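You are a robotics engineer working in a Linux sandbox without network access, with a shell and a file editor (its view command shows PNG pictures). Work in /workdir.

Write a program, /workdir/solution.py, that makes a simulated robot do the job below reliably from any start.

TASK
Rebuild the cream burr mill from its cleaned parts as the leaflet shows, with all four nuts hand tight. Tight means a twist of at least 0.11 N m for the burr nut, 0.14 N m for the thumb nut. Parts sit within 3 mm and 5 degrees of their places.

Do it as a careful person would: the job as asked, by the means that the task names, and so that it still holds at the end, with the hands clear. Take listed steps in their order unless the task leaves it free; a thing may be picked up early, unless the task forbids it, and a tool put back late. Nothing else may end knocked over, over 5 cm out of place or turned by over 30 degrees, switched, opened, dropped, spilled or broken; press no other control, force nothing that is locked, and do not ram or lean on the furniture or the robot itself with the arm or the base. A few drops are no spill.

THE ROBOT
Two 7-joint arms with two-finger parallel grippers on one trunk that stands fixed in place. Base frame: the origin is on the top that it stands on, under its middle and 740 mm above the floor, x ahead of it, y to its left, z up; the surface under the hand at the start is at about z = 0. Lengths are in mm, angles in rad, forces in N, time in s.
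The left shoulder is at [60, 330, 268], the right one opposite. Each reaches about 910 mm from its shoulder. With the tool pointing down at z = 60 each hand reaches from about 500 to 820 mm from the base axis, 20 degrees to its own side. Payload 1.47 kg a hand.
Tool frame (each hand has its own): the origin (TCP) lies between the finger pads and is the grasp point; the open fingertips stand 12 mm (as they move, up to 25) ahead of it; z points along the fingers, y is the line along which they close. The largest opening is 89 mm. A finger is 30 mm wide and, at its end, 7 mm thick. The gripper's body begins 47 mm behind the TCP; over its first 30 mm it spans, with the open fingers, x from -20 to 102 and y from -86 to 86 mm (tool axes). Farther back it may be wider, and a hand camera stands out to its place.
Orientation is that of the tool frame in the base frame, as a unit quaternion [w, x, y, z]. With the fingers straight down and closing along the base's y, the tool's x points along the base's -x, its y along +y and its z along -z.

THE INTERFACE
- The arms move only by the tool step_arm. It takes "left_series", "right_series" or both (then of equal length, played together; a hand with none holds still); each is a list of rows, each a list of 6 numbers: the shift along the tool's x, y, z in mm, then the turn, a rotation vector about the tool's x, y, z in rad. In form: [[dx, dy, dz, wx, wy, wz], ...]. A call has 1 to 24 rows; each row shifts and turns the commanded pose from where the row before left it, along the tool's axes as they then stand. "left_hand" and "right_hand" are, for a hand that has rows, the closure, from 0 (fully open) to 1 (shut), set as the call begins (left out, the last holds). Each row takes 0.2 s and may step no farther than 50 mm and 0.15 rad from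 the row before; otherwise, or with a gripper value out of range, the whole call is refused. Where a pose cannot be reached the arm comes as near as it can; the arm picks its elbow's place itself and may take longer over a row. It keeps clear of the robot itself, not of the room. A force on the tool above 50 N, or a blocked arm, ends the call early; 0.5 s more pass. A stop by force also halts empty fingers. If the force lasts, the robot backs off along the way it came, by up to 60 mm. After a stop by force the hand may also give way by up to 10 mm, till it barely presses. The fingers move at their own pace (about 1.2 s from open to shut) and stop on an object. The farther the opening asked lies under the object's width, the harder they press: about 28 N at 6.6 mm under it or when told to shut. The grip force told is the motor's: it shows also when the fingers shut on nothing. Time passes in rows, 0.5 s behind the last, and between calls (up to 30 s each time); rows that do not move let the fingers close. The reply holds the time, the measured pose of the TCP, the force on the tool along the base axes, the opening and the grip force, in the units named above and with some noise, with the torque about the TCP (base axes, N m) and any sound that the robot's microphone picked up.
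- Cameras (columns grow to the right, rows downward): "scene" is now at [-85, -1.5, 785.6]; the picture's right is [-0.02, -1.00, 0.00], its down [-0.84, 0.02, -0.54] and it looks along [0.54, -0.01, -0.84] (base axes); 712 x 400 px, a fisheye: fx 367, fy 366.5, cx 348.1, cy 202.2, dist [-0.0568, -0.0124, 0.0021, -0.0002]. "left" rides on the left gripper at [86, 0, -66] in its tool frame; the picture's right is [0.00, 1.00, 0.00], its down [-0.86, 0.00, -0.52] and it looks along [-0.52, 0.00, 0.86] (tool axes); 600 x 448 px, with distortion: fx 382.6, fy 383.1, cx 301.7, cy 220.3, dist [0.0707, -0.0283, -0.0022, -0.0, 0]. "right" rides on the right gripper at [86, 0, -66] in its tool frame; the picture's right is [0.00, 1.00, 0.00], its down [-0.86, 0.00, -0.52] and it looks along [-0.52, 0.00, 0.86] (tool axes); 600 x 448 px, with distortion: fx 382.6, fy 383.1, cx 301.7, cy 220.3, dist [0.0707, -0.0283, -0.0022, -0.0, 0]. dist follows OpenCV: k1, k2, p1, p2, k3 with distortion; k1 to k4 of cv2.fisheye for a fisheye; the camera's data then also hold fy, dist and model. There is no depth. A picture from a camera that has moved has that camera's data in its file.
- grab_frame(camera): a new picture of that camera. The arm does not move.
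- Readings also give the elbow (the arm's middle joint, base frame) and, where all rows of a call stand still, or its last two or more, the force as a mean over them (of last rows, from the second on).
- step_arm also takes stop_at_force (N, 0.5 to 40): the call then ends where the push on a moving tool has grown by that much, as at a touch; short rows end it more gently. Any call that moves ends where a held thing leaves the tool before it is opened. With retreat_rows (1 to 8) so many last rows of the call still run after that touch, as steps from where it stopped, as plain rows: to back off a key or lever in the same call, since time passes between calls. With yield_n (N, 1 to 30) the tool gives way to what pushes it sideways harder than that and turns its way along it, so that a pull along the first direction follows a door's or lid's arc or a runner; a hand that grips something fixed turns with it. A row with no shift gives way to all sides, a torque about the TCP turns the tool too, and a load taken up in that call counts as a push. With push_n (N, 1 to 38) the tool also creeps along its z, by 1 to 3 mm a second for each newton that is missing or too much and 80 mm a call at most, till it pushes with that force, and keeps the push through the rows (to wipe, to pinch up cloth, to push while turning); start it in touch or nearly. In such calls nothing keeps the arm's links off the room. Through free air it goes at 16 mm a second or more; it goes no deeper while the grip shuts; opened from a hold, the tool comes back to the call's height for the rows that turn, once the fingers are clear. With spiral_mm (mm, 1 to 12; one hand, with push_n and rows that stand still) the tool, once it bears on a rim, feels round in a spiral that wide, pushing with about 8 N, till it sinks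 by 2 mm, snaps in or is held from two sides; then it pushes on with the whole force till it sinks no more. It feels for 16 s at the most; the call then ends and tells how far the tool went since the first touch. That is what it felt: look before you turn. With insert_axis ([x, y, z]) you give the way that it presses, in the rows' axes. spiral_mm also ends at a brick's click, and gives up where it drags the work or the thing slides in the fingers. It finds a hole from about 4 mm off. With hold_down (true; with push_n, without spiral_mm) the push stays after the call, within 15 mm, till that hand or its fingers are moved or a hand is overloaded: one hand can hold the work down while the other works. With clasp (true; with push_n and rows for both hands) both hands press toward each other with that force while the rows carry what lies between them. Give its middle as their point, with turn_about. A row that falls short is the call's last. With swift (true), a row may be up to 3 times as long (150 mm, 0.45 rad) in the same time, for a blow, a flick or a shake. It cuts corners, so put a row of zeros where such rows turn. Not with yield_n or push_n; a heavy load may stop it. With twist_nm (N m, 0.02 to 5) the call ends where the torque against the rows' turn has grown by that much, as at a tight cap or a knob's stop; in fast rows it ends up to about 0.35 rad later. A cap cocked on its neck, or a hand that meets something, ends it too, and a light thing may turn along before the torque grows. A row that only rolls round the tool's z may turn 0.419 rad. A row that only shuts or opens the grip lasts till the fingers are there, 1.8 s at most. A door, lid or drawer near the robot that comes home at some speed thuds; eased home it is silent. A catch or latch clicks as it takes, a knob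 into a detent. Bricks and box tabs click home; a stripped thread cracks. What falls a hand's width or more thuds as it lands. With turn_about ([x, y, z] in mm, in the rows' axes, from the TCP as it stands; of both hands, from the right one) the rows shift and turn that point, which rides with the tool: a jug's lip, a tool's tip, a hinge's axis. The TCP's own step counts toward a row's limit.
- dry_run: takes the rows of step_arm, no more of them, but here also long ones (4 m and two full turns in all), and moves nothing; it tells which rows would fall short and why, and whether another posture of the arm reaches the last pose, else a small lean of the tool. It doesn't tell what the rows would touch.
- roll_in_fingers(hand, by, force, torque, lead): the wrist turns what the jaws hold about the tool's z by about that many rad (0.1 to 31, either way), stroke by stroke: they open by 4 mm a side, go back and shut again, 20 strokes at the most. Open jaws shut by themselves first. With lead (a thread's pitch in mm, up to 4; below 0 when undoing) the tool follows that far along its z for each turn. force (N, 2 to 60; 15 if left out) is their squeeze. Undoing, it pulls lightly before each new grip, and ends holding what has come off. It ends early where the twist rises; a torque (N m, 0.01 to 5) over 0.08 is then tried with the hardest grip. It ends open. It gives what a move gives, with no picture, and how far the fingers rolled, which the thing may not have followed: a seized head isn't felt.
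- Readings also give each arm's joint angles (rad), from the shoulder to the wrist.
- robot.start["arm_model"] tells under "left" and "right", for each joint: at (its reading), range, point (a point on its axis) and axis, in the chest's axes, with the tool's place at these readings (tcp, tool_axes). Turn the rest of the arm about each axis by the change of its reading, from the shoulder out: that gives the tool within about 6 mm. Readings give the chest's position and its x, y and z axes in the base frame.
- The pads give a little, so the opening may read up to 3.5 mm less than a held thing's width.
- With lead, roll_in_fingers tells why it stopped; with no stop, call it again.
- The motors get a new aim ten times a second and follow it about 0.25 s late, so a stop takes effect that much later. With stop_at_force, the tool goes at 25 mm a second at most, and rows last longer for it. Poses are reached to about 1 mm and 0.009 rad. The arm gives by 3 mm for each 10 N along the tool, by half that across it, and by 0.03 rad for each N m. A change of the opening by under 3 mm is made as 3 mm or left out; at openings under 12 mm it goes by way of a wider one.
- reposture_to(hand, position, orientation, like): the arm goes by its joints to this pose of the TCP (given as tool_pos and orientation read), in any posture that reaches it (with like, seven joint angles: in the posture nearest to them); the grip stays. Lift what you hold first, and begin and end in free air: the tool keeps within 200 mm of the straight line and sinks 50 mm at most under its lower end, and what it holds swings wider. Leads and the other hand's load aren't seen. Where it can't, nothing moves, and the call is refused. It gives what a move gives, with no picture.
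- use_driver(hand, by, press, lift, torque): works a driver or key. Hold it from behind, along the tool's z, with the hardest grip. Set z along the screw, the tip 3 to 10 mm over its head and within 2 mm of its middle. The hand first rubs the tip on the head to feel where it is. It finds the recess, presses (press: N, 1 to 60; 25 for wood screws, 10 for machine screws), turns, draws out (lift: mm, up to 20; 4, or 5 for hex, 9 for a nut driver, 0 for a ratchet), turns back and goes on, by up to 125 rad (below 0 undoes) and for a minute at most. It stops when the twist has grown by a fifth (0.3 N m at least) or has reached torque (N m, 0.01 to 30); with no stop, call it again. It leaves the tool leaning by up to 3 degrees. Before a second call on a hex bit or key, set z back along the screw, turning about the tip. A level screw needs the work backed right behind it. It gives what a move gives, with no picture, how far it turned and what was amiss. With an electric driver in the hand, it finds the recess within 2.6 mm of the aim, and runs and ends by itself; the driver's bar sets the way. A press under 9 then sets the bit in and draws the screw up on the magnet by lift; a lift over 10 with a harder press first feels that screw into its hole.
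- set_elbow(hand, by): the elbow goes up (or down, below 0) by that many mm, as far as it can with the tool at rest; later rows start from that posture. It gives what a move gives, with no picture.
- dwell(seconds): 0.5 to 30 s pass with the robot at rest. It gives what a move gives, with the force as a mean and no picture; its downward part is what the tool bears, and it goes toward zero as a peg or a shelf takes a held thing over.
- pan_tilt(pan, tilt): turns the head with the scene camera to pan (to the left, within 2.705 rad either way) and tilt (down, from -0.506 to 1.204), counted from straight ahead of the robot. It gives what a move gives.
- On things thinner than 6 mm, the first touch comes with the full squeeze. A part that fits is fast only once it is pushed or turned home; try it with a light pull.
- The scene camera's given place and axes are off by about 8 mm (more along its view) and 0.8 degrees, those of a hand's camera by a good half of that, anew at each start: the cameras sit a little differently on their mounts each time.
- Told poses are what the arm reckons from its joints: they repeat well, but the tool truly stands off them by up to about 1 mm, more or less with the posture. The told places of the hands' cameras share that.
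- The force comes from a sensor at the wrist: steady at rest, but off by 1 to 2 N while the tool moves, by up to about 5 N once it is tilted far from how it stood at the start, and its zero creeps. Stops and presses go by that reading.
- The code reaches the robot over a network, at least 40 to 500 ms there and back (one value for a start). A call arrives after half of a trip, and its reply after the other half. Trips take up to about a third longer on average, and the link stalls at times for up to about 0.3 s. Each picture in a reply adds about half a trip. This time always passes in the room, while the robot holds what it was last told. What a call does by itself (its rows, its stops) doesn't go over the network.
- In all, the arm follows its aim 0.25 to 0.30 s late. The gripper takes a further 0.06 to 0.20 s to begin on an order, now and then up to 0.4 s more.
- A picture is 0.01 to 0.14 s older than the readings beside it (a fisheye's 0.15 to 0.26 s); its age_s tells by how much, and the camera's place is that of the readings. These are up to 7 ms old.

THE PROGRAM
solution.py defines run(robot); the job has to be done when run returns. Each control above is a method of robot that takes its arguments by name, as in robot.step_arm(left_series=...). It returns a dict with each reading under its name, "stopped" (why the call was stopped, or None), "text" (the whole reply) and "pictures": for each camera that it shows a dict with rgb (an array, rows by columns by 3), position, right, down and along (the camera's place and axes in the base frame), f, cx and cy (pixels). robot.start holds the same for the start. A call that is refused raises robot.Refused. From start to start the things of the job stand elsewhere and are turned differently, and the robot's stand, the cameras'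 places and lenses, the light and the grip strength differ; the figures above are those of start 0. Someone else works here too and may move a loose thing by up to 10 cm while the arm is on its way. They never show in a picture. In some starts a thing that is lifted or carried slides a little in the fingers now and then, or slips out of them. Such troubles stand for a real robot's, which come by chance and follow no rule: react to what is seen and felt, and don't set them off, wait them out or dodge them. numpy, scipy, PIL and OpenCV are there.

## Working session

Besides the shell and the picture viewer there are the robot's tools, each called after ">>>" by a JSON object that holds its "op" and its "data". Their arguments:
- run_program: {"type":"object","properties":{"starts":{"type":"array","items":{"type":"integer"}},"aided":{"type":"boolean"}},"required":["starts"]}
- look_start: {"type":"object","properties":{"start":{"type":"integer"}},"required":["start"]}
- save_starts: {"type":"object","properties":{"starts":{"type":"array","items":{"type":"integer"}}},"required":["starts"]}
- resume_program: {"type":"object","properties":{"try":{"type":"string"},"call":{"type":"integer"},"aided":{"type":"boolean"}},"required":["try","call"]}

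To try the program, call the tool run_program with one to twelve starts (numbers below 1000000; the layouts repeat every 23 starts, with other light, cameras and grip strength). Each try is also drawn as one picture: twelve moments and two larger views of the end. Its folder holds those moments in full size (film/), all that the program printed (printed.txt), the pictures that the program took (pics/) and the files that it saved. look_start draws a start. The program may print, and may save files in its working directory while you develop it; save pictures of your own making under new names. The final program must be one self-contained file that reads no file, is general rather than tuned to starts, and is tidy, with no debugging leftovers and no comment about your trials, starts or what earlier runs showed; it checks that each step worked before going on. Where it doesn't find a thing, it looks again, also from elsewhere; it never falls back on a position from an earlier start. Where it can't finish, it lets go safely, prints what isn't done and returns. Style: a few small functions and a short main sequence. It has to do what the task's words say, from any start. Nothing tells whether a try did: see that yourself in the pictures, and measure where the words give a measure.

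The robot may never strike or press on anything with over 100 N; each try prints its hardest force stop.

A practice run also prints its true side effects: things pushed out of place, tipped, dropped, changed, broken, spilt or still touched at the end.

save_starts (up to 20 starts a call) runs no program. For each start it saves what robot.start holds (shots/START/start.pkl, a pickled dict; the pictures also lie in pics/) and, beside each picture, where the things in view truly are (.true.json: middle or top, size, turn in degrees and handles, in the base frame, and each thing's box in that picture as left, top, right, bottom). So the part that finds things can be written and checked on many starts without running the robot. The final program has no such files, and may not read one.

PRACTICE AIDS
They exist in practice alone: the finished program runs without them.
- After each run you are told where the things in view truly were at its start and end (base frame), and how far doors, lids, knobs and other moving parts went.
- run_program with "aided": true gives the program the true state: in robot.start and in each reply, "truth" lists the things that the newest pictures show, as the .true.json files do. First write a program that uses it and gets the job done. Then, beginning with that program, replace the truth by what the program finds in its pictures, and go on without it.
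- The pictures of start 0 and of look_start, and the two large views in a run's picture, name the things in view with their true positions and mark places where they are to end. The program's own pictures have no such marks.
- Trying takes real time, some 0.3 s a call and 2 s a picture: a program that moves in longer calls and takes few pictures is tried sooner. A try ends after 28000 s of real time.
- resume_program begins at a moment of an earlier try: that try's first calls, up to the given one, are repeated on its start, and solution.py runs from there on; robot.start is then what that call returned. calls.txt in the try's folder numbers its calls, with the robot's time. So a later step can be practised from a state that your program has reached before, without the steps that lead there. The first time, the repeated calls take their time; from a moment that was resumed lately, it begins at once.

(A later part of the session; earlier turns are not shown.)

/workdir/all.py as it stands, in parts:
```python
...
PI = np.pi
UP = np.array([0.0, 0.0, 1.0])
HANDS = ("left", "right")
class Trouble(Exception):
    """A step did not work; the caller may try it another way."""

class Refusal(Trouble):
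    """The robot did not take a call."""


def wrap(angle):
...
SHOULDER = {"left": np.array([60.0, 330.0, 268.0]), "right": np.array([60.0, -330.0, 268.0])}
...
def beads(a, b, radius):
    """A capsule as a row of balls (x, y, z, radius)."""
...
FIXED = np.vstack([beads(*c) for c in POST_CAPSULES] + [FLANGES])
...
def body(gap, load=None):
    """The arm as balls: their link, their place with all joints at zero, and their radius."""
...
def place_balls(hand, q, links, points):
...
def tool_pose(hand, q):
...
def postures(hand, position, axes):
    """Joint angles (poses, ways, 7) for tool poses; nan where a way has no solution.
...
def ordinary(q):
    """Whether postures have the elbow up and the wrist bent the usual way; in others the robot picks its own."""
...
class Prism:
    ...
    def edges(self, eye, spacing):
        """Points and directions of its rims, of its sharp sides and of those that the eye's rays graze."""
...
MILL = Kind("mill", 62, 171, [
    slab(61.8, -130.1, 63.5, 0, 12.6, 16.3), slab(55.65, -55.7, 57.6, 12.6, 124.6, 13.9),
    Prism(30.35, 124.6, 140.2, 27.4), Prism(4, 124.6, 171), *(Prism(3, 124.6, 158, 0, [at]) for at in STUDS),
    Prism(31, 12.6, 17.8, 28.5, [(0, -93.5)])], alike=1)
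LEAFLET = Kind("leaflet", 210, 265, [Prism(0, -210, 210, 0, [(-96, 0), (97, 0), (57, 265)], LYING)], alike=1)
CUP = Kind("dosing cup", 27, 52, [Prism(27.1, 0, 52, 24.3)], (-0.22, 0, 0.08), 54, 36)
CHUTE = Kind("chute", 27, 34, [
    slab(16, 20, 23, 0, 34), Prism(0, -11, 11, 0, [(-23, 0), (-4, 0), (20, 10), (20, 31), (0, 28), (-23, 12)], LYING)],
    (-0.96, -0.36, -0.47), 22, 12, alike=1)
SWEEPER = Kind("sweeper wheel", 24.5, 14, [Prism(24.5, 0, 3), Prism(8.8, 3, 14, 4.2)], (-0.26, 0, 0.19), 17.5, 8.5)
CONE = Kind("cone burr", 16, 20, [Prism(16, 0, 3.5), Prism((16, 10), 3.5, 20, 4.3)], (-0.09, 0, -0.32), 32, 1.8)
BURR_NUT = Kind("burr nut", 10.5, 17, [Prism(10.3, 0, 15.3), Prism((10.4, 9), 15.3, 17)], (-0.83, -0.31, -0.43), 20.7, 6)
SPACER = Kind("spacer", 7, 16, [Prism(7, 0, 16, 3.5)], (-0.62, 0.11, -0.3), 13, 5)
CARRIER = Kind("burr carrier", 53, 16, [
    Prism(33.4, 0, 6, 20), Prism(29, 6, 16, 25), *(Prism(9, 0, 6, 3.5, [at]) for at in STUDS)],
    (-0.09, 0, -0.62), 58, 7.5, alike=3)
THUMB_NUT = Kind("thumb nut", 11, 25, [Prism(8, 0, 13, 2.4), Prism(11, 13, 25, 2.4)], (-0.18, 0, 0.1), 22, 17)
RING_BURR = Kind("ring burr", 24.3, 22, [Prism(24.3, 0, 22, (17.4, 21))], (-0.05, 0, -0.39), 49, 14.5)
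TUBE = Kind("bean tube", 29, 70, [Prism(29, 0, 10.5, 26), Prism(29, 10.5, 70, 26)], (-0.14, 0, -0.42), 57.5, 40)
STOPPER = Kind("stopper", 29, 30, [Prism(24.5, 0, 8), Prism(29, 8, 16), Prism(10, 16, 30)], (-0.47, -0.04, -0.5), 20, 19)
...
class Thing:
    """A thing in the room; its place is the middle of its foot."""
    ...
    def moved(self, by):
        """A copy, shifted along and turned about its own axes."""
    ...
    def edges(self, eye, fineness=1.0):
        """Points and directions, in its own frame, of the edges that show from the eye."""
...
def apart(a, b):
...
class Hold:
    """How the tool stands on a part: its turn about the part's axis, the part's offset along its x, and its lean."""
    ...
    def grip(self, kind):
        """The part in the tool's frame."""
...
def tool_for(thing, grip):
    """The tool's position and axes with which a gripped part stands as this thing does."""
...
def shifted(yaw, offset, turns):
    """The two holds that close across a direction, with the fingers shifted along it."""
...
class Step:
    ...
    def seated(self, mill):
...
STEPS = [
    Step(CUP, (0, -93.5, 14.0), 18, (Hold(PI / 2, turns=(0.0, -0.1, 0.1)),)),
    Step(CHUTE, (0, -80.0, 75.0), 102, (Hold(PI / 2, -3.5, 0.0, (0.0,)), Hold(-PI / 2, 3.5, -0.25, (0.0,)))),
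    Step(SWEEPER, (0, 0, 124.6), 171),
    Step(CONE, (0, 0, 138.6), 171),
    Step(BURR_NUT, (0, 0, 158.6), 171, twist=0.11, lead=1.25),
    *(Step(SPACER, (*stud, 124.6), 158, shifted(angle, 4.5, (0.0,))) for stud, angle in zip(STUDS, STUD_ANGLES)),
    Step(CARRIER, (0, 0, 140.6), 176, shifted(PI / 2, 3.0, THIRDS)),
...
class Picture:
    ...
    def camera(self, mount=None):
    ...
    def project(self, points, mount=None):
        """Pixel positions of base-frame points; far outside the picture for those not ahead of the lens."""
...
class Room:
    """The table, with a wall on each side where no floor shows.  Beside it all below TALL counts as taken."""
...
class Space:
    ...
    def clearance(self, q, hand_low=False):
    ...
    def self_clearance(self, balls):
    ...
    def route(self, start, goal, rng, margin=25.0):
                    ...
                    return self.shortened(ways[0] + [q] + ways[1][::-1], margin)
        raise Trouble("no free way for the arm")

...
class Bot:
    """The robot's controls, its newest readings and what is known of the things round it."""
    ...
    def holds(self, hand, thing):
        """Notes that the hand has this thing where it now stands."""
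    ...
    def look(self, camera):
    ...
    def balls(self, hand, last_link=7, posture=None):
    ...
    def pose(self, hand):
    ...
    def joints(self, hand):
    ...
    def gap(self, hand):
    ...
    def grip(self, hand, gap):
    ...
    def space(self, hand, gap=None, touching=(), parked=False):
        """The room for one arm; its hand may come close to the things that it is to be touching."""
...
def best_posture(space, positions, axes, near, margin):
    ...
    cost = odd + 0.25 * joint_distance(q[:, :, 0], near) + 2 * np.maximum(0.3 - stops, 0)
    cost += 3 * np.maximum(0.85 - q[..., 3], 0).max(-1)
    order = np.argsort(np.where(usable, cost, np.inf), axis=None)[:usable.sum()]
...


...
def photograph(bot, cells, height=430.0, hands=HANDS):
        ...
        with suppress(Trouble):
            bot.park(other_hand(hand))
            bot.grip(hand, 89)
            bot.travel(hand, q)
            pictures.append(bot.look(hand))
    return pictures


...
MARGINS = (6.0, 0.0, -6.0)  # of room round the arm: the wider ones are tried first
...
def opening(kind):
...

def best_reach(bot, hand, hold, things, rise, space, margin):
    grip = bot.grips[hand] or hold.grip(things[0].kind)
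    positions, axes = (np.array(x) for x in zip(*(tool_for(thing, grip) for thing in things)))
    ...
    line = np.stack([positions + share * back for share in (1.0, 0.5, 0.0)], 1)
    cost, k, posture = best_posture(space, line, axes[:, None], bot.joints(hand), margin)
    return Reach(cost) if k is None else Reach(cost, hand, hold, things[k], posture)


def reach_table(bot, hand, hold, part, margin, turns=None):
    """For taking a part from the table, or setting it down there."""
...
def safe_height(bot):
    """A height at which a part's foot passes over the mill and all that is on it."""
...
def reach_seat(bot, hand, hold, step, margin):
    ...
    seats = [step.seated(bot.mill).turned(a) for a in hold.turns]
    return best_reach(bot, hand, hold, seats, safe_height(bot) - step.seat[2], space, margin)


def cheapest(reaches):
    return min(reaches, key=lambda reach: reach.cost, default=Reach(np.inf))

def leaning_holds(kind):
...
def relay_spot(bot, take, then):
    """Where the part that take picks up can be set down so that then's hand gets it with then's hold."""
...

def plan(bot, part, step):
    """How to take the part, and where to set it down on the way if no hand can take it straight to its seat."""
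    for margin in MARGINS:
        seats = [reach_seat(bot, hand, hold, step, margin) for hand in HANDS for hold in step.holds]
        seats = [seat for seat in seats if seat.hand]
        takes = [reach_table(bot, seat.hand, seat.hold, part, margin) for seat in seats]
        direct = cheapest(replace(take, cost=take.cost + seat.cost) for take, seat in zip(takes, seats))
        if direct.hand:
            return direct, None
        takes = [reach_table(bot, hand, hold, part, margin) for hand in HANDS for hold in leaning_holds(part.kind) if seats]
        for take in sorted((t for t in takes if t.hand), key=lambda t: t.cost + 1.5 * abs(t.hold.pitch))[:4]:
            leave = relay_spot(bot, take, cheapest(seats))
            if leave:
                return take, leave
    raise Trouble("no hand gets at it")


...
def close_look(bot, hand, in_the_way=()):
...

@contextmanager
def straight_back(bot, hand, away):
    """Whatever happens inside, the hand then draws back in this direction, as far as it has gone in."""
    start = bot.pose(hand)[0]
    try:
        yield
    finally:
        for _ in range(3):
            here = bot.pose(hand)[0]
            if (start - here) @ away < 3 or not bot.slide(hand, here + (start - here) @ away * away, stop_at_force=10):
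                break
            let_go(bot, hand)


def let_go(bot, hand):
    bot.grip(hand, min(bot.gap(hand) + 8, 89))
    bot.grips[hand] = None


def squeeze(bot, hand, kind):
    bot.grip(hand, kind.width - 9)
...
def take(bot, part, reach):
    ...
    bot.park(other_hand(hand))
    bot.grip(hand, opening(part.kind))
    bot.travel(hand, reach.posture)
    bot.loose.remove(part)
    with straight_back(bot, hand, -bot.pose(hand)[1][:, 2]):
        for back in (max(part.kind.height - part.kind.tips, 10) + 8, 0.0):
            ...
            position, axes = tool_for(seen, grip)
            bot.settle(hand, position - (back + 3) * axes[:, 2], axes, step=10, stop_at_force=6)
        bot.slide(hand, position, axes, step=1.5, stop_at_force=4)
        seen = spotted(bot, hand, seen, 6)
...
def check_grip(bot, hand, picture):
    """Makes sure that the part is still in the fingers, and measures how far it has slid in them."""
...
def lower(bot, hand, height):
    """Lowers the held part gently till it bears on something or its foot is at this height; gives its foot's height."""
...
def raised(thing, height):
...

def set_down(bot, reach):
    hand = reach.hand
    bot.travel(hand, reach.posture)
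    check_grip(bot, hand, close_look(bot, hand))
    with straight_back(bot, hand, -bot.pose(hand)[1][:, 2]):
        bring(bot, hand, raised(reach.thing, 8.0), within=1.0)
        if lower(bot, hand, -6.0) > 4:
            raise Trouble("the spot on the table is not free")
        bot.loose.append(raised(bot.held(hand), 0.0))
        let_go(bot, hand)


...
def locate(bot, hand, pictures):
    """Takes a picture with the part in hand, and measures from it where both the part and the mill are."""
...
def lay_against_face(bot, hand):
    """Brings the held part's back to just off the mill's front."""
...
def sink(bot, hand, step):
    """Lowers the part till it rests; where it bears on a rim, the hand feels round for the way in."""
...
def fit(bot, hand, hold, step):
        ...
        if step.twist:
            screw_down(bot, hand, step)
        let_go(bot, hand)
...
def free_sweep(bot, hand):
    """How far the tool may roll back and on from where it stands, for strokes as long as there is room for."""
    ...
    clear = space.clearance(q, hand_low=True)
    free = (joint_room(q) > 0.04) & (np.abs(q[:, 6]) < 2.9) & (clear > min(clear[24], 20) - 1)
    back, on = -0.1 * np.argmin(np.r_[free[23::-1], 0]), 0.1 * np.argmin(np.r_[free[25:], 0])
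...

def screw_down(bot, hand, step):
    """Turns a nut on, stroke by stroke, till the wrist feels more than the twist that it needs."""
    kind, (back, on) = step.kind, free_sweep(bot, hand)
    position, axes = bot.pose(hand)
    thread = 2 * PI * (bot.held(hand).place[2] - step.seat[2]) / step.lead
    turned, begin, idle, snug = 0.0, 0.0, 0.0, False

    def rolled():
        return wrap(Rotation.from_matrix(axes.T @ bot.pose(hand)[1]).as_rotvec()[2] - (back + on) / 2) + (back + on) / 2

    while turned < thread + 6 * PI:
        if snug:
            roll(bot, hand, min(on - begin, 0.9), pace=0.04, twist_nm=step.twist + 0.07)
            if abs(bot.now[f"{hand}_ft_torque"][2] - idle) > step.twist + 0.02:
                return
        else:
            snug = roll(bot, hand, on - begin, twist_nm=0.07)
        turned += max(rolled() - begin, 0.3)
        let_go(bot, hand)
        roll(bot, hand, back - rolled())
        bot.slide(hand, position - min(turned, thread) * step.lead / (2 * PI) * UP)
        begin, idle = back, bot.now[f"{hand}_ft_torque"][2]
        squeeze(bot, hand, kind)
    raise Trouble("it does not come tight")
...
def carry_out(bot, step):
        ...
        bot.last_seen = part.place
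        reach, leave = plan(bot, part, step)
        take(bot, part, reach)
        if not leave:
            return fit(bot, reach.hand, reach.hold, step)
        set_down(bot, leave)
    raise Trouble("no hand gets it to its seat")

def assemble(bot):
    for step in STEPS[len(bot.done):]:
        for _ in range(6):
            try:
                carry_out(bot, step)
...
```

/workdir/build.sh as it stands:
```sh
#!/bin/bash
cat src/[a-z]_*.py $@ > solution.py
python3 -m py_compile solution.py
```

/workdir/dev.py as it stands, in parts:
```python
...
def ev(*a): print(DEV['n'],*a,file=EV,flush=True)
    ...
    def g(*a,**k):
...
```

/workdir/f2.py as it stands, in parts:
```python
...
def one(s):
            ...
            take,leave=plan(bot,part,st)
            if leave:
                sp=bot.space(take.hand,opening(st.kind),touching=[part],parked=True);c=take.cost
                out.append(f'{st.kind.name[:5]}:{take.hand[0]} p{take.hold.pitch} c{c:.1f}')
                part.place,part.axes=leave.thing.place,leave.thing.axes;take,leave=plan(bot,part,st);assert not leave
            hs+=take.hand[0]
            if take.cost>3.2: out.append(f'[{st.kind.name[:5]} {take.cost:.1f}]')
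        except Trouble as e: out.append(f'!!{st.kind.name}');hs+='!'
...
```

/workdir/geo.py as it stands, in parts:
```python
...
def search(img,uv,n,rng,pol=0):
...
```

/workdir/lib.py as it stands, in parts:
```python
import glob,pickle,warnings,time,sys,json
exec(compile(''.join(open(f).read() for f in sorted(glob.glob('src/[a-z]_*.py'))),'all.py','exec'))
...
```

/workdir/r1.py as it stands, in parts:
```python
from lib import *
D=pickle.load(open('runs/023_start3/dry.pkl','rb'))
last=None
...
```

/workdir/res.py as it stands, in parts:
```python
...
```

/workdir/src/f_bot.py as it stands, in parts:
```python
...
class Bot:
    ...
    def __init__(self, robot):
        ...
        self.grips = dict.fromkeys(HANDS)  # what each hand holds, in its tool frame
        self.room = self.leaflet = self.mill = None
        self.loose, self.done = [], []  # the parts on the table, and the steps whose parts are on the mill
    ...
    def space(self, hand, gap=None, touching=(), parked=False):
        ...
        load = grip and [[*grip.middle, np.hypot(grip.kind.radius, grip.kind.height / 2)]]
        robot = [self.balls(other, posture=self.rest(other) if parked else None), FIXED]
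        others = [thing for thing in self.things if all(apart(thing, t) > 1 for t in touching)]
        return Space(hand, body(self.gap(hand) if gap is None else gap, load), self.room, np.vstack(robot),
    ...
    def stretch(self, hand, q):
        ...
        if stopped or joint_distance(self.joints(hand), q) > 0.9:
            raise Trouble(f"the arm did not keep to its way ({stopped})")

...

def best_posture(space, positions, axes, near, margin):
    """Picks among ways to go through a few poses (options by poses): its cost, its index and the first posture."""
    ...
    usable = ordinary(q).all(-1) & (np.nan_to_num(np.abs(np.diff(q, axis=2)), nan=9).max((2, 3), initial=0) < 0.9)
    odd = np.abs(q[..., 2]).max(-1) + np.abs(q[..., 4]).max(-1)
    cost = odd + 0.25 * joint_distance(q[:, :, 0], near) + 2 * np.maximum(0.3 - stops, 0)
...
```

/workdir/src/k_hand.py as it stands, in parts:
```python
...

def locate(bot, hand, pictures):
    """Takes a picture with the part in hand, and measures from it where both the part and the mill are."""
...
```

```bash
cd /workdir
cat > rp.py <<'EOF'
from pv import *
import glob
KINDS={k.name:k for k in (MILL,LEAFLET,CUP,CHUTE,SWEEPER,CONE,BURR_NUT,SPACER,CARRIER,THUMB_NUT,RING_BURR,TUBE,STOPPER)}
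def upk(t): return t and Thing(KINDS[t[0]],np.array(t[1]),np.array(t[2]))
class Rep:
    Refused=Exception
    def __init__(s,n): s.start=n
    def grab_frame(s,camera): return {'pictures':{camera:s.p}}
def load(run): return pickle.load(open(f'runs/{run}/pics.pkl','rb'))
def botat(rec):
    r=Rep(rec['now']);b=Bot(r);s=rec['state']
    if s['room']: b.room=Room.__new__(Room);b.room.__dict__.update({k:np.array(v) for k,v in s['room'].items()})
    for h in HANDS: b.mount[h][:]=s['mount'][h];b.grips[h]=upk(s['grips'][h])
    b.leaflet,b.mill,b.loose,b.done=upk(s['leaflet']),upk(s['mill']),[upk(t) for t in s['loose']],[STEPS[i] for i in s['done']]
    r.p=dict(rec['data']);r.p['rgb']=cv2.imdecode(np.frombuffer(r.p['rgb'],np.uint8),1)
    return b,b.look(rec['cam'])
def at(P,n): return botat(min(P,key=lambda r:abs(r['n']-n)))
def bgr(p): return p.rgb[...,::-1].copy()
def overlay(p,things,scale=1.):
    im=cv2.resize(bgr(p),None,fx=scale,fy=scale,interpolation=cv2.INTER_CUBIC);im=(255*(im/255.)**.7).astype(np.uint8)
    for t in things:
        for u in (p.project(t.at(t.edges(p.camera()[0])[0]))+.5)*scale-.5:
            if np.abs(u).max()<5000: cv2.circle(im,(int(u[0]*8),int(u[1]*8)),6,(0,255,0),-1,cv2.LINE_AA,3)
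    return im
EOF
cat > z2.py <<'EOF'
from rp import *
P=load('024_start2')
b,p=at(P,543);np.set_printoptions(precision=2)
print(b.joints('left'),b.joints('right'),b.pose('left')[0])
L=b.balls('left');R=b.balls('right');ll=body(b.gap('left'))[0];lr=body(b.gap('right'))[0]
d=cdist(L[:,:3],R[:,:3])-L[:,3:]-R[:,3]
for k in np.argsort(d,None)[:4]:
    i,j=np.unravel_index(k,d.shape);print(round(d[i,j],1),ll[i],L[i],lr[j],R[j],(L[i,:3]-b.pose('left')[0])@b.pose('left')[1])
b,p=at(P,496);b.now.update(at(P,492)[0].now)
print([ (r['n'],r['tag']) for r in P if 485<r['n']<500])
st=STEPS[5]
for hold in st.holds:
    for m in MARGINS: print(hold.yaw,m,reach_seat(b,'right',hold,st,m).cost)
b.grips['right']=None
for hold in st.holds:
    for m in MARGINS: r=reach_seat(b,'right',hold,st,m);print(hold.yaw,m,r.cost,r.posture)
EOF
python3 z2.py
```

```text
[ 1.4   1.14  0.04  0.63 -0.04  1.36  0.38] [ 0.25 -0.45 -0.01  1.1  -0.02  0.6   0.01] [ 169.3 -380.2  106.1]
19.7 7 [ 149.38 -342.26  208.72   22.  ] 0 [  60. -330.  218.   49.] [ -41.59   -1.17 -103.13]
19.9 7 [ 149.42 -342.54  188.72   22.  ] 0 [  60. -330.  178.   49.] [-41.57  -1.16 -83.13]
21.3 7 [ 149.4  -342.4   198.72   22.  ] 0 [  60. -330.  218.   49.] [-41.58  -1.16 -93.13]
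21.6 7 [ 149.4  -342.4   198.72   22.  ] 0 [  60. -330.  178.   49.] [-41.58  -1.16 -93.13]
[(490, 'spotted'), (492, 'take'), (496, 'set_down')]
1.5707963267948966 6.0 inf
1.5707963267948966 0.0 inf
1.5707963267948966 -6.0 inf
4.71238898038469 6.0 inf
4.71238898038469 0.0 inf
4.71238898038469 -6.0 inf
1.5707963267948966 6.0 0.32912724868503357 [ 0.21 -0.08 -0.    2.15 -0.    1.08 -2.65]
1.5707963267948966 0.0 0.32912724868503357 [ 0.21 -0.08 -0.    2.15 -0.    1.08 -2.65]
1.5707963267948966 -6.0 0.32912724868503357 [ 0.21 -0.08 -0.    2.15 -0.    1.08 -2.65]
4.71238898038469 6.0 0.22178396303544254 [ 0.21 -0.08 -0.    2.15 -0.    1.08  0.49]
4.71238898038469 0.0 0.22178396303544254 [ 0.21 -0.08 -0.    2.15 -0.    1.08  0.49]
4.71238898038469 -6.0 0.22178396303544254 [ 0.21 -0.08 -0.    2.15 -0.    1.08  0.49]
```

```bash
cd /workdir && cat > z2.py <<'EOF'
from rp import *
P=load('024_start2');np.set_printoptions(precision=2)
b,p=at(P,496);st=STEPS[5];g=b.grips['right'];print(g.place,g.axes,st.holds[1].grip(SPACER).place,st.holds[1].grip(SPACER).axes)
sp=b.space('right',21,touching=[b.mill]+b.mounted,parked=True)
q=np.array([[ 0.21,-0.08,-0.,2.15,-0.,1.08,0.49]]);print(sp.clearance(q,True),sp.self_clearance(place_balls('right',q,*sp.shape[:2])))
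pos,ax=tool_for(st.seated(b.mill),g);Q=postures('right',pos[None],ax[None])[0];print(Q[ordinary(Q)][:3],np.isnan(Q).any(1).mean(),np.linalg.det(ax),ax@ax.T)
EOF
python3 z2.py
```

```text
[-4.62 -0.1  28.8 ] [[ 0.    1.    0.  ]
 [ 1.   -0.    0.01]
 [ 0.01 -0.   -1.  ]] [-4.5   0.   28.94] [[ 0.  1.  0.]
 [ 1. -0.  0.]
 [ 0.  0. -1.]]
[130.11] [190.52]
[[ 1.05  0.01 -0.85  2.26  0.    0.88  0.49]] 0.0 1.0000000000000013 [[ 1. -0.  0.]
 [-0.  1.  0.]
 [ 0.  0.  1.]]
```

```bash
cd /workdir && cat > ed.py <<'EOF'
def sub(f,a,b):
    f=f if '/' in f or f.endswith('.py') else [x for x in __import__('glob').glob('/workdir/src/'+f+'_*.py')][0]
    s=open(f).read();assert s.count(a)==1,(f,a,s.count(a));open(f,'w').write(s.replace(a,b))
def redef(f,name,new,indent=''):
    import re,glob
    f=f if f.endswith('.py') else glob.glob('/workdir/src/'+f+'_*.py')[0]
    s=open(f).read();m=re.search(r'^'+indent+r'def '+name+r'\(.*?\n(?=\n*(?:'+(indent+'[^ \n]|' if indent else '')+r'[^ \n]|\Z))',s,re.S|re.M);assert m,name
    open(f,'w').write(s[:m.start()]+new.strip('\n')+'\n'+s[m.end():] if new else s[:m.start()]+s[m.end():].lstrip('\n'))
EOF
python3 - <<'EOF'
from ed import *
sub('a','''class Refusal(Trouble):''','''class Blocked(Trouble):
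    """The arm did not get where it was to go."""


class Refusal(Blocked):''')
sub('e','raise Trouble("no free way','raise Blocked("no free way')
sub('f','raise Trouble(f"the arm did not','raise Blocked(f"the arm did not')
redef('f','settle','''
    def settle(self, hand, position, axes):
        """Brings the tool to a pose through what should be free air."""
        for _ in range(2):
            if self.slide(hand, position, axes, step=10, stop_at_force=6):
                raise Blocked("the hand met something")
            miss = np.linalg.norm(self.pose(hand)[0] - position)
            if miss < 0.9:
                return
        if miss > 2.5:
            raise Blocked("the hand does not get there")
''','    ')
sub('f','''        robot = [self.balls(other, posture=self.rest(other) if parked else None), FIXED]
''','''        robot = [self.balls(other, posture=self.rest(other) if parked else None) + (0, 0, 0, 16), FIXED]
''')
sub('f','''        self.room = self.leaflet''','''        self.shunned = {hand: [] for hand in HANDS}  # postures from which a hand did not get to its work
        self.room = self.leaflet''')
sub('f','def best_posture(space, positions, axes, near, margin):','def best_posture(space, positions, axes, near, shunned, margin):')
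sub('f','''    odd = np.abs(q[..., 2])''','''    for posture in shunned:
        usable &= np.linalg.norm((q[:, :, 0] - posture) * (1, 2, 0, 2, 0, 2, 0.5), axis=-1) > 0.45
    odd = np.abs(q[..., 2])''')
sub('j','''    grip = bot.grips[hand] or hold.grip(things[0].kind)''','''    grip = hold.grip(things[0].kind) if hold else bot.grips[hand]''')
sub('j','bot.joints(hand), margin)','bot.joints(hand), bot.shunned[hand], margin)')
redef('j','plan','''
def plan(bot, part, step):
    """How to take the part, and where to: its seat, or a spot on the table if no hand can take it straight there."""
    for margin in MARGINS:
        seats = [reach_seat(bot, hand, hold, step, margin) for hand in HANDS for hold in step.holds]
        seats = [seat for seat in seats if seat.hand]
        direct = [(reach_table(bot, seat.hand, seat.hold, part, margin), seat) for seat in seats]
        if any(take.hand for take, _ in direct):
            return min(direct, key=lambda pair: pair[0].cost + pair[1].cost)
        takes = [reach_table(bot, hand, hold, part, margin) for hand in HANDS for hold in leaning_holds(part.kind) if seats]
        for take in sorted((t for t in takes if t.hand), key=lambda t: t.cost + 1.5 * abs(t.hold.pitch))[:4]:
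            leave = relay_spot(bot, take, min(seats, key=lambda seat: seat.cost))
            if leave:
                return take, leave
    raise Trouble("no hand gets at it")
''')
redef('j','cheapest','')
sub('k','''@contextmanager
def straight_back(bot, hand, away):
    """Whatever happens inside, the hand then draws back in this direction, as far as it has gone in."""
    start = bot.pose(hand)[0]
    try:
        yield
    finally:
        for _ in range(3):
            here = bot.pose(hand)[0]
            if (start - here) @ away < 3 or not bot.slide(hand, here + (start - here) @ away * away, stop_at_force=10):
                break
            let_go(bot, hand)
''','''@contextmanager
def working(bot, reach, away=None):
    """Takes the hand to where its work begins; whatever happens then, it ends by drawing straight back as far."""
    hand, (start, axes) = reach.hand, tool_pose(reach.hand, reach.posture)
    away, there = -axes[:, 2] if away is None else away, False
    try:
        bot.park(other_hand(hand))
        bot.travel(hand, reach.posture)
        there = True
        yield
    except Blocked:
        bot.shunned[hand].append(reach.posture)
        raise
    finally:
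        for _ in range(3 * there):
            here = bot.pose(hand)[0]
            if (start - here) @ away < 3 or not bot.slide(hand, here + (start - here) @ away * away, stop_at_force=10):
                break
            let_go(bot, hand)
''')
sub('k','''    bot.park(other_hand(hand))
    bot.grip(hand, opening(part.kind))
    bot.travel(hand, reach.posture)
    bot.loose.remove(part)
    with straight_back(bot, hand, -bot.pose(hand)[1][:, 2]):
''','''    bot.grip(hand, opening(part.kind))
    with working(bot, reach):
        bot.loose.remove(part)
''')
sub('k','axes, step=10, stop_at_force=6)\n        bot.slide','axes)\n        bot.slide')
redef('k','bring','''
def bring(bot, hand, thing):
    """Moves the held part through free air till it stands as this thing does."""
    bot.settle(hand, *tool_for(thing, bot.grips[hand]))
''')
redef('k','set_down','''
def set_down(bot, reach):
    hand = reach.hand
    with working(bot, reach):
        check_grip(bot, hand, close_look(bot, hand))
        bring(bot, hand, raised(reach.thing, 8.0))
        if lower(bot, hand, -6.0) > 4:
            raise Blocked("the spot on the table is not free")
        bot.loose.append(raised(bot.held(hand), 0.0))
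        let_go(bot, hand)
''')
redef('k','fit','''
def fit(bot, reach, step):
    """Puts the held part in its seat."""
    hand, twist, pictures = reach.hand, reach.thing.yaw - bot.mill.yaw, []
    with working(bot, reach, UP):
        for above in (14.0, 4.0):
            seat = step.seated(locate(bot, hand, pictures)).moved((0, -3.0 * (step.kind is CHUTE), 0, 0, 0, twist))
            if bot.held(hand).place[2] > step.entry + 30:
                bring(bot, hand, raised(seat, bot.held(hand).place[2]))
            bring(bot, hand, raised(seat, step.entry + above))
        if step.kind is CHUTE:
            lay_against_face(bot, hand)
        sink(bot, hand, step)
        if step.twist:
            screw_down(bot, hand, step)
        let_go(bot, hand)
    bot.done.append(step)
''')
redef('k','roll','''
def roll(bot, hand, angle, pace=0.4, first=(), **options):
    """Rolls the tool about its z, clockwise from above; gives how far it went, and whether it was stopped."""
    count, before = min(int(abs(angle) / pace) + 1, 22), bot.pose(hand)[1]
    rows = [*first] + [[0, 0, 0, 0, 0, angle / count]] * count
    stopped = bot.call("step_arm", **{f"{hand}_series": rows}, **options)["stopped"]
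    return wrap(Rotation.from_matrix(before.T @ bot.pose(hand)[1]).as_rotvec()[2] - angle / 2) + angle / 2, stopped
''')
redef('k','screw_down','''
def screw_down(bot, hand, step):
    """Turns a nut on, stroke by stroke, till two strokes in a row meet more than the twist that it needs."""
    kind, (back, on) = step.kind, free_sweep(bot, hand)
    lowest = bot.pose(hand)[0][2] - bot.held(hand).place[2] + step.seat[2]
    to_go = 2 * PI * (step.rest - step.seat[2]) / step.lead
    angle, firm, idle = 0.0, 0, 0.0
    while to_go > -8 * PI:
        went, snug = (0.0, True) if firm else roll(bot, hand, on - angle, twist_nm=0.12)
        if snug:
            more, tight = roll(bot, hand, np.clip(on - angle - went, 0.05, 0.8), pace=0.04, twist_nm=step.twist + 0.06)
            tight = tight or abs(bot.now[f"{hand}_ft_torque"][2] - idle) > step.twist + 0.02
            went, firm = went + more, firm + 1 if tight else 0
            if firm == 2:
                return
        to_go -= max(went, 0.5)
        down = np.clip(bot.pose(hand)[0][2] - lowest, 0, went * step.lead / (2 * PI))
        roll(bot, hand, back - angle - went, first=([0.0] * 6, [0, 0, down, 0, 0, 0]),
             **{f"{hand}_hand": 1 - (kind.width + 8) / 89})
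        angle, idle = back, bot.now[f"{hand}_ft_torque"][2]
        squeeze(bot, hand, kind)
    raise Trouble("it does not come tight")
''')
sub('l','''        reach, leave = plan(bot, part, step)
        take(bot, part, reach)
        if not leave:
            return fit(bot, reach.hand, reach.hold, step)
        set_down(bot, leave)
''','''        pick, put = plan(bot, part, step)
        take(bot, part, pick)
        if put.thing.place[2] > 0:
            return fit(bot, put, step)
        set_down(bot, put)
''')
sub('l','''    for step in STEPS[len(bot.done):]:
''','''    for step in STEPS[len(bot.done):]:
        bot.shunned = {hand: [] for hand in HANDS}
''')
sub('f2.py','''            if leave:
''','''            if leave.thing.place[2]==0:
''')
sub('f2.py',';assert not leave',';assert leave.thing.place[2]>0')
sub('f2.py','''if take.cost>3.2: out.append(f'[{st.kind.name[:5]} {take.cost:.1f}]')''','''if take.cost+leave.cost>3.2: out.append(f'[{st.kind.name[:5]} {take.cost:.1f}+{leave.cost:.1f}]')''')
EOF
sed -n '/^def settle/,/^def grip/p' src/f_bot.py; grep -n "def settle" -A16 src/f_bot.py; OMP_NUM_THREADS=1 python3 f2.py | sort -n
```

```text
81:    def settle(self, hand, position, axes):
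82-        """Brings the tool to a pose through what should be free air."""
83-        for _ in range(2):
84-            if self.slide(hand, position, axes, step=10, stop_at_force=6):
85-                raise Blocked("the hand met something")
86-            miss = np.linalg.norm(self.pose(hand)[0] - position)
87-            if miss < 0.9:
88-                return
89-        if miss > 2.5:
90-            raise Blocked("the hand does not get there")
91-
92-    def grip(self, hand, gap):
93-        if abs(gap - self.gap(hand)) > 1:
94-            self.call("step_arm", **{f"{hand}_series": [[0.0] * 6], f"{hand}_hand": float(np.clip(1 - gap / 89, 0, 1))})
95-
96-    def space(self, hand, gap=None, touching=(), parked=False):
97-        """The room for one arm; its hand may come close to the things that it is to be touching."""
0 rrllllrrrllrrll sweep:r p-0.55 c2.2 stopp:r p0.55 c1.0 5s
1 llllllllrrlrrlr chute:l p0.55 c2.6 sweep:r p0.55 c1.5 space:l p-0.3 c0.4 5s
2 lllllrlrrrrrlrr space:l p0.3 c1.5 ring :l p-0.3 c0.4 3s
3 rrlllrrrrrrrrll chute:r p0.3 c1.8 3s
4 lllllllrlrrrrlr sweep:l p0.3 c1.7 3s
5 r!rrrllrlllrlrl !!chute cone :r p0.55 c1.6 space:l p0.0 c0.3 [thumb 2.4+1.5] thumb:l p0.0 c0.3 bean :l p0.55 c1.1 8s
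6 rlllrllrrrrlrlr dosin:l p0.55 c0.6 burr :l p0.3 c0.4 stopp:r p0.3 c1.3 5s
7 lrlllrrrrlllrll  3s
8 lrrrrrrllrlllrl space:l p0.55 c2.1 thumb:l p0.55 c1.4 5s
9 rrrrr!rlrrrlrrr dosin:l p-0.3 c1.3 sweep:l p0.0 c1.0 !!spacer space:l p0.0 c0.3 burr :l p0.0 c0.4 thumb:l p0.0 c0.2 ring :l p0.0 c0.2 6s
10 rrlllrrrrrrrlll  2s
11 lllllllrllrrrrr chute:l p0.0 c1.1 cone :r p0.55 c1.4 burr :r p0.55 c2.0 burr :r p0.3 c0.9 4s
12 llrlrrllrlllllr stopp:l p0.55 c0.5 3s
13 lllrlrrrrrrrllr chute:l p0.3 c0.8 space:l p0.3 c1.3 ring :r p0.3 c0.6 4s
14 lllllrlrlrrrllr ring :r p0.55 c0.4 3s
15 lllllrrrllrrlrl chute:l p0.3 c0.9 burr :l p0.55 c1.2 3s
16 rlrrlrrrrrllrrl sweep:l p0.55 c0.5 space:l p0.55 c0.8 bean :l p0.3 c0.8 5s
17 lrllrllllllllll  3s
18 lllllllrllrrrlr cone :l p0.55 c2.0 burr :l p-0.3 c1.2 space:l p0.3 c0.9 6s
19 rllllllllllrlll stopp:l p0.55 c0.8 3s
20 rrrllrrrrllrrrr thumb:r p0.55 c0.6 bean :l p0.55 c0.7 stopp:l p0.3 c0.9 5s
21 lllrlllrlllllll  2s
22 lllllllllllllll space:r p0.0 c0.3 thumb:l p-0.3 c0.4 thumb:r p0.0 c0.4 4s
```

```bash
cd /workdir && cat > z2.py <<'EOF'
from sim import *
np.set_printoptions(precision=2)
for s,k in ((5,1),(9,5)):
    bot=world(s);st=STEPS[k]
    for x in STEPS[:k]:
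        bot.loose.remove(min((p for p in bot.loose if p.kind is x.kind),key=lambda p:apart(p,bot.mill)));bot.done.append(x)
    part=min((p for p in bot.loose if p.kind is st.kind),key=lambda p:apart(p,bot.mill))
    print(s,part.place,np.degrees(part.yaw),[np.hypot(*(part.place-v)[:2]).round() for v in [*SHOULDER.values(),np.zeros(3)]],'mill',bot.mill.place,np.degrees(bot.mill.yaw),[(t.kind.name,round(apart(t,part))) for t in bot.things if 0<apart(t,part)<130])
    for m in (6,0,-6,-12,-20):
        print(m,'seat',[round(reach_seat(bot,h,hold,st,m).cost,1) for h in HANDS for hold in st.holds],'take',[(h[0],round(hold.yaw,1),hold.pitch) for h in HANDS for hold in leaning_holds(part.kind) if reach_table(bot,h,hold,part,m).hand])
D=pickle.load(open('runs/023_start3/dry.pkl','rb'))
for tag,gap,p0,p1,ax,k,t,qr,ql in D:
    if tag[0]!='other' or k==99: continue
    p=p0+(p1-p0)*(k-1.5)/23
    Q=postures('right',p[None],ax[None])[0];Q=Q[ordinary(Q)]
    if not len(Q): continue
    q=Q[np.abs(Q[:,[2,4]]).sum(1).argmin()]
    l,pts,r=body(gap);A=place_balls('right',q[None],l,pts)[0];l2,p2,r2=body(89);B=place_balls('left',ql[None],l2,p2)[0]
    d=cdist(A,B)-r[:,None]-r2;i,j=np.unravel_index(d.argmin(),d.shape)
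    print(tag[1:],gap,k,round(d.min()),l[i],((A[i]-p)@ax).round(),l2[j],B[j,2].round(),t[t.find('(row')+8:][:28])
EOF
python3 z2.py | cut -c1-200 | head -90
```

```text
5 [237.  44.   0.] -88.0 [np.float64(336.0), np.float64(414.0), np.float64(241.0)] mill [236.5  223.76   0.  ] -142.0 []
6 seat [inf, inf, inf, inf] take [('l', 1.6, 0.0), ('l', -1.6, 0.0), ('l', 1.6, -0.55), ('l', -1.6, 0.55), ('l', 1.6, -0.8), ('r', 1.6, 0.0), ('r', -1.6, 0.0), ('r', 1.6, -0.3), ('r', -1.6, 0.3), ('r'
0 seat [inf, inf, inf, inf] take [('l', 1.6, 0.0), ('l', -1.6, 0.0), ('l', 1.6, -0.55), ('l', -1.6, 0.55), ('l', 1.6, -0.8), ('r', 1.6, 0.0), ('r', -1.6, 0.0), ('r', 1.6, -0.3), ('r', -1.6, 0.3), ('r'
-6 seat [inf, inf, inf, inf] take [('l', 1.6, 0.0), ('l', -1.6, 0.0), ('l', 1.6, -0.55), ('l', -1.6, 0.55), ('l', 1.6, -0.8), ('r', 1.6, 0.0), ('r', -1.6, 0.0), ('r', 1.6, -0.3), ('r', -1.6, 0.3), ('r
-12 seat [inf, inf, inf, np.float64(2.2)] take [('l', 1.6, 0.0), ('l', -1.6, 0.0), ('l', 1.6, -0.55), ('l', -1.6, 0.55), ('l', 1.6, -0.8), ('r', 1.6, 0.0), ('r', -1.6, 0.0), ('r', 1.6, -0.3), ('r', -1
-20 seat [inf, inf, np.float64(1.1), np.float64(1.7)] take [('l', 1.6, 0.0), ('l', -1.6, 0.0), ('l', 1.6, -0.55), ('l', -1.6, 0.55), ('l', 1.6, -0.8), ('r', 1.6, 0.0), ('r', -1.6, 0.0), ('r', 1.6, -0.
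9 [442. 292.   0.] -71.0 [np.float64(384.0), np.float64(730.0), np.float64(530.0)] mill [203.05 285.13   0.  ] 46.0 []
6 seat [inf, inf, inf, inf] take [('l', 0.0, 0.0), ('l', 0.0, -0.3), ('l', 0.0, 0.3), ('l', 0.0, -0.55), ('l', 0.0, 0.55), ('l', 0.0, -0.8), ('r', 0.0, -0.3), ('r', 0.0, 0.3), ('r', 0.0, -0.55), ('r',
0 seat [inf, inf, inf, inf] take [('l', 0.0, 0.0), ('l', 0.0, -0.3), ('l', 0.0, 0.3), ('l', 0.0, -0.55), ('l', 0.0, 0.55), ('l', 0.0, -0.8), ('r', 0.0, -0.3), ('r', 0.0, 0.3), ('r', 0.0, -0.55), ('r',
-6 seat [inf, inf, inf, inf] take [('l', 0.0, 0.0), ('l', 0.0, -0.3), ('l', 0.0, 0.3), ('l', 0.0, -0.55), ('l', 0.0, 0.55), ('l', 0.0, -0.8), ('r', 0.0, -0.3), ('r', 0.0, 0.3), ('r', 0.0, -0.55), ('r'
-12 seat [inf, inf, np.float64(1.8), inf] take [('l', 0.0, 0.0), ('l', 0.0, -0.3), ('l', 0.0, 0.3), ('l', 0.0, -0.55), ('l', 0.0, 0.55), ('l', 0.0, -0.8), ('r', 0.0, -0.3), ('r', 0.0, 0.3), ('r', 0.0,
-20 seat [inf, inf, np.float64(1.3), inf] take [('l', 0.0, 0.0), ('l', 0.0, -0.3), ('l', 0.0, 0.3), ('l', 0.0, -0.55), ('l', 0.0, 0.55), ('l', 0.0, -0.8), ('r', 0.0, -0.3), ('r', 0.0, 0.3), ('r', 0.0,
(0.79, 0, 25) 25 15 18 7 [ 93.  -0. -75.] 0 98.0  the arm would meet the robo
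(0.79, 0, 50) 25 17 13 7 [ 93.  -0. -75.] 0 138.0  the arm would meet the robo
(0.79, 0, 120) 25 18 0 7 [ 93.  -0. -75.] 2 261.0  the arm would meet the robo
(0.79, 0, 200) 25 11 -8 7 [ 93.  -0. -75.] 2 261.0  the arm would meet the othe
(0.79, 0, 25) 75 15 18 7 [ 93.  -0. -75.] 0 98.0  the arm would meet the robo
(0.79, 0, 50) 75 16 16 7 [ 93.  -0. -75.] 0 138.0  the arm would meet the robo
(0.79, 0, 120) 75 18 0 7 [ 93.  -0. -75.] 2 261.0  the arm would meet the robo
(0.79, 0, 200) 75 11 -8 7 [ 93.  -0. -75.] 2 261.0  the arm would meet the othe
```

```bash
cd /workdir && python3 - <<'EOF'
from ed import *
sub('f','''if parked else None) + (0, 0, 0, 16), FIXED]
''','''if parked else None), FIXED,
                 beads(SHOULDER[other] - 250 * UP, SHOULDER[other] - 40 * UP, 64)]  # the robot's own margin round a base
''')
EOF
cat > z2.py <<'EOF'
from sim import *
np.set_printoptions(precision=2)
for s in range(23):
    bot=world(s);out=[]
    for st in STEPS:
        m=next((m for m in (20,12,6,0,-6,-12,-20) if any(reach_seat(bot,h,hold,st,m).hand for h in HANDS for hold in st.holds)),None)
        if m!=20: out.append((st.kind.name,m,[(h[0],i) for h in HANDS for i,hold in enumerate(st.holds) if reach_seat(bot,h,hold,st,m).hand]))
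        bot.loose.remove(min((p for p in bot.loose if p.kind is st.kind),key=lambda p:apart(p,bot.mill)));bot.done.append(st)
    print(s,[int(np.hypot(*(bot.mill.place-v)[:2])) for v in [*SHOULDER.values(),np.zeros(3)]],out)
EOF
python3 z2.py | cut -c1-250
```

```text
0 [473, 301, 275] []
1 [588, 290, 376] []
2 [678, 401, 502] []
3 [386, 582, 423] []
4 [455, 456, 374] []
5 [206, 581, 325] [('dosing cup', -6, [('r', 0)]), ('chute', -12, [('r', 0), ('r', 1)])]
6 [286, 614, 395] []
7 [629, 377, 454] []
8 [191, 631, 366] []
9 [149, 631, 350] [('spacer', -6, [('r', 0)]), ('thumb nut', 6, [('r', 0)])]
10 [423, 629, 479] []
11 [491, 441, 390] []
12 [454, 611, 483] []
13 [670, 379, 485] []
14 [644, 461, 509] []
15 [525, 350, 356] []
16 [446, 560, 443] []
17 [410, 612, 459] []
18 [404, 386, 277] []
19 [380, 572, 412] []
20 [420, 554, 422] []
21 [473, 674, 536] []
22 [539, 159, 253] []
```

```bash
cd /workdir && cat > z2.py <<'EOF'
from sim import *
np.set_printoptions(precision=1)
def why(bot,r,st):
    sp=bot.space(r.hand,st.kind.width+8,touching=[bot.mill]+bot.mounted,parked=True);o=other_hand(r.hand)
    pos,ax=tool_for(r.thing,r.hold.grip(st.kind));lo=body(bot.gap(o))[0]
    for dz in (0,.5,1):
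        p=pos+UP*dz*(safe_height(bot)-st.seat[2]);Q=postures(r.hand,p[None],ax[None])[0];Q=Q[ordinary(Q)];q=Q[np.abs(Q-r.posture).sum(1).argmin()]
        l,pts,rad=sp.shape;A=place_balls(r.hand,q[None],l,pts)[0];d=cdist(A,sp.robot_balls[:,:3])-rad[:,None]-sp.robot_balls[:,3];d[l<2]=99;i,j=np.unravel_index(d.argmin(),d.shape)
        print('   ',dz,round(sp.clearance(q[None],True)[0]),round(d.min()),'own',l[i],((A[i]-p)@ax).round(),'other',lo[j] if j<len(lo) else 'F',sp.robot_balls[j].round())
for s,ks in ((5,(0,1)),(9,(5,6,7,9,10,11))):
    bot=world(s);print(s,bot.rest('left'),bot.mill.place,((SHOULDER['left']-bot.mill.place)@bot.mill.axes))
    for k,st in enumerate(STEPS):
        if k in ks:
          for hold in st.holds:
            r=next((r for m in (20,12,6,0,-6,-12,-20,-40) for r in [reach_seat(bot,'right',hold,st,m)] if r.hand),None)
            print(k,st.kind.name,round(hold.yaw,1))
            if r: why(bot,r,st)
        bot.loose.remove(min((p for p in bot.loose if p.kind is st.kind),key=lambda p:apart(p,bot.mill)));bot.done.append(st)
EOF
python3 z2.py | cut -c1-250
```

```text
5 [ 0.4 -0.5  0.   1.1  0.   0.6  0. ] [236.5 223.8   0. ] [  73.7 -192.4  268. ]
0 dosing cup 1.6
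    0 -1 -1 own 7 [ 93.  -0. -75.] other F [ 60. 330. 123.  64.]
    0.5 -4 -4 own 7 [ 93.  -0. -75.] other F [ 60. 330. 228.  64.]
    1 22 22 own 7 [  8. -36.  10.] other F [ 60. 330. 228.  64.]
1 chute 1.6
    0 -11 -11 own 7 [ 93.  -0. -75.] other F [ 60. 330. 176.  64.]
    0.5 -10 -10 own 7 [ 93.  -0. -75.] other F [ 60. 330. 228.  64.]
    1 15 15 own 7 [ 93.  -0. -75.] other 0 [ 60. 330. 258.  49.]
1 chute -1.6
    0 -7 -7 own 7 [   3.   18. -130.] other F [ 60. 330. 228.  64.]
    0.5 0 0 own 7 [-42.   0. -84.] other F [ 60. 330. 228.  64.]
    1 24 24 own 7 [-42.   0. -84.] other 0 [ 60. 330. 258.  49.]
9 [ 0.3 -0.5  0.   1.1  0.   0.6  0. ] [203.  285.1   0. ] [-67.1 134.1 268. ]
5 spacer 1.6
    0 -5 -5 own 7 [-42.   0. -84.] other F [ 60. 330. 228.  64.]
    0.5 5 5 own 7 [  3.  18. -66.] other F [ 60. 330. 228.  64.]
    1 16 16 own 7 [  0.  26. -35.] other F [ 60. 330. 228.  64.]
5 spacer 4.7
    0 -19 -19 own 7 [ 93.  -0. -75.] other F [ 60. 330. 228.  64.]
    0.5 -10 -10 own 7 [ 93.  -0. -75.] other F [ 60. 330. 228.  64.]
    1 7 7 own 7 [ 93.  -0. -75.] other 0 [ 60. 330. 258.  49.]
6 spacer 3.7
    0 43 43 own 7 [  3. -18. -66.] other F [ 60. 330. 228.  64.]
    0.5 45 45 own 7 [  3. -18. -66.] other F [ 60. 330. 228.  64.]
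    1 54 54 own 7 [ -0. -34. -60.] other 2 [ 39. 257. 261.  48.]
6 spacer 6.8
    0 45 45 own 7 [  3.  18. -66.] other F [ 60. 330. 228.  64.]
    0.5 46 46 own 7 [  0.  34. -60.] other F [ 60. 330. 228.  64.]
    1 54 54 own 7 [  0.  34. -60.] other 2 [ 39. 257. 261.  48.]
7 spacer 5.8
    0 28 28 own 7 [ 93.  -0. -75.] other F [ 60. 330. 228.  64.]
    0.5 34 34 own 7 [ 93.  -0. -75.] other F [ 60. 330. 228.  64.]
    1 48 48 own 7 [ 93.  -0. -75.] other 1 [ 50. 302. 268.  47.]
7 spacer 8.9
    0 70 70 own 7 [-42.   0. -84.] other F [ 60. 330. 228.  64.]
    0.5 76 76 own 7 [-42.   0. -84.] other F [ 60. 330. 228.  64.]
    1 89 89 own 7 [-42.   0. -84.] other F [ 60. 330. 228.  64.]
9 thumb nut 0.0
    0 8 8 own 7 [  3. -18. -66.] other F [ 60. 330. 228.  64.]
    0.5 14 14 own 7 [ -0. -30. -35.] other F [ 60. 330. 228.  64.]
    1 20 20 own 7 [ -8. -21.   8.] other F [ 60. 330. 228.  64.]
10 thumb nut 0.0
    0 51 51 own 7 [-42.   0. -84.] other F [ 60. 330. 228.  64.]
    0.5 51 51 own 7 [  0.  39. -60.] other 2 [ 39. 257. 261.  48.]
    1 56 56 own 7 [  0.  39. -60.] other 2 [ 39. 257. 261.  48.]
11 thumb nut 0.0
    0 71 71 own 7 [  0.  39. -60.] other F [ 60. 330. 228.  64.]
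    0.5 76 76 own 7 [  0.  39. -60.] other F [ 60. 330. 228.  64.]
    1 84 84 own 7 [  0.  30. -35.] other F [ 60. 330. 228.  64.]
```

```bash
cd /workdir && python3 - <<'EOF'
from ed import *
sub('c','turns=(0.0, -0.1, 0.1))','turns=(0.0, -0.15, 0.15, -0.3, 0.3))')
sub('c','(-0.22, 0, 0.08), 54, 36)','(-0.22, 0, 0.08), 54, 40)')
sub('c','Hold(-PI / 2, 3.5, -0.25, (0.0,))','Hold(-PI / 2, 3.5, -0.15, (0.0,))')
sub('c','shifted(angle, 4.5, (0.0,))','shifted(angle, 5.5, (0.0, -0.25, 0.25))')
sub('k','(clear > min(clear[24], 20) - 1)','(clear > min(clear[24] - 4, 12))')
sub('f','near, shunned, margin):','near, shunned, margin, extra=0.0):')
sub('f','''    cost += 3 * np.maximum(0.85 - q[..., 3], 0).max(-1)''','''    cost += 3 * np.maximum(0.85 - q[..., 3], 0).max(-1) + np.reshape(extra, (-1, 1))''')
sub('j','def best_reach(bot, hand, hold, things, rise, space, margin):','def best_reach(bot, hand, hold, things, rise, space, margin, extra=0.0):')
sub('j','bot.shunned[hand], margin)','bot.shunned[hand], margin, extra)')
sub('j','''    return best_reach(bot, hand, hold, seats, safe_height(bot) - step.seat[2], space, margin)''','''    askew = 2 * np.abs(hold.turns) * (np.ptp(hold.turns) < 1)
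    return best_reach(bot, hand, hold, seats, safe_height(bot) - step.seat[2], space, margin, askew)''')
EOF
OMP_NUM_THREADS=1 python3 f2.py | sort -n | grep -E '^(5|9|22|8) |!'; python3 res.py runs/024_start2 536
```

```text
5 rrrrrllrlllrlrl cone :r p0.55 c1.6 space:l p0.0 c0.3 [thumb 2.4+1.5] thumb:l p0.0 c0.3 bean :l p0.55 c1.1 8s
8 lrrrrrrllrlllrl space:l p0.55 c2.1 thumb:l p0.55 c1.4 6s
9 rrrrrrrlrrrlrrr dosin:l p-0.3 c1.3 sweep:l p0.0 c1.0 space:l p0.0 c0.3 space:l p0.0 c0.3 burr :l p0.0 c0.4 thumb:l p0.0 c0.2 ring :l p0.0 c0.2 6s
22 lllllllllllllll space:r p0.0 c0.3 thumb:l p-0.3 c0.4 thumb:r p0.0 c0.4 4s
```

>>> {"op": "resume_program", "data": {"try": "024_start2", "call": 536, "aided": true}}

```text
start 2: the program ran to its end; ended at 1206 s after 121 calls; force stops 0; side effects: none; picture: runs/026_start2/film.png
truly, at the start (base frame, mm): burr mill middle [416.0, -218.0, 86.0], turned -106.0 degrees; dosing cup middle [135.0, -108.0, 26.0], turned -9.0 degrees; chute middle [544.0, -63.0, 17.0], turned 77.0 degrees; sweeper wheel middle [317.0, -91.0, 7.0], turned -90.0 degrees; cone burr middle [184.0, -222.0, 10.0], turned 46.0 degrees; burr carrier middle [354.0, -415.0, 8.0], turned 48.0 degrees; spacer middle [448.0, -506.0, 8.0], turned 155.0 degrees; bean tube middle [422.0, 234.0, 35.0], turned -76.0 degrees; bean tube stopper middle [328.0, 176.0, 15.0], turned 106.0 degrees; burr nut middle [177.0, 42.0, 9.0], turned 14.0 degrees; thumb nut middle [374.0, -593.0, 13.0], turned 116.0 degrees; thumb nut middle [363.0, -646.0, 13.0], turned 77.0 degrees; leaflet middle [583.0, -607.0, 133.0], turned -93.0 degrees
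truly, at the end (base frame, mm): burr mill middle [416.0, -218.0, 86.0], turned -106.0 degrees; dosing cup middle [356.0, -202.0, 40.0], turned -125.0 degrees; burr carrier middle [354.0, -415.0, 8.0], turned 48.0 degrees; ring burr middle [232.0, -391.0, 11.0], turned 110.0 degrees; spacer middle [168.0, -386.0, 8.0], turned -153.0 degrees; spacer middle [175.0, -603.0, 8.0], turned -117.0 degrees; bean tube middle [422.0, 234.0, 35.0], turned -76.0 degrees; bean tube stopper middle [328.0, 176.0, 15.0], turned 106.0 degrees; thumb nut middle [374.0, -593.0, 13.0], turned 116.0 degrees
spacer: the hand does not get there; trying again
spacer: the hand does not get there; trying again
spacer: the hand does not get there; trying again
spacer: the hand does not get there; trying again
spacer: the hand does not get there; trying again
spacer: the hand does not get there; trying again
```

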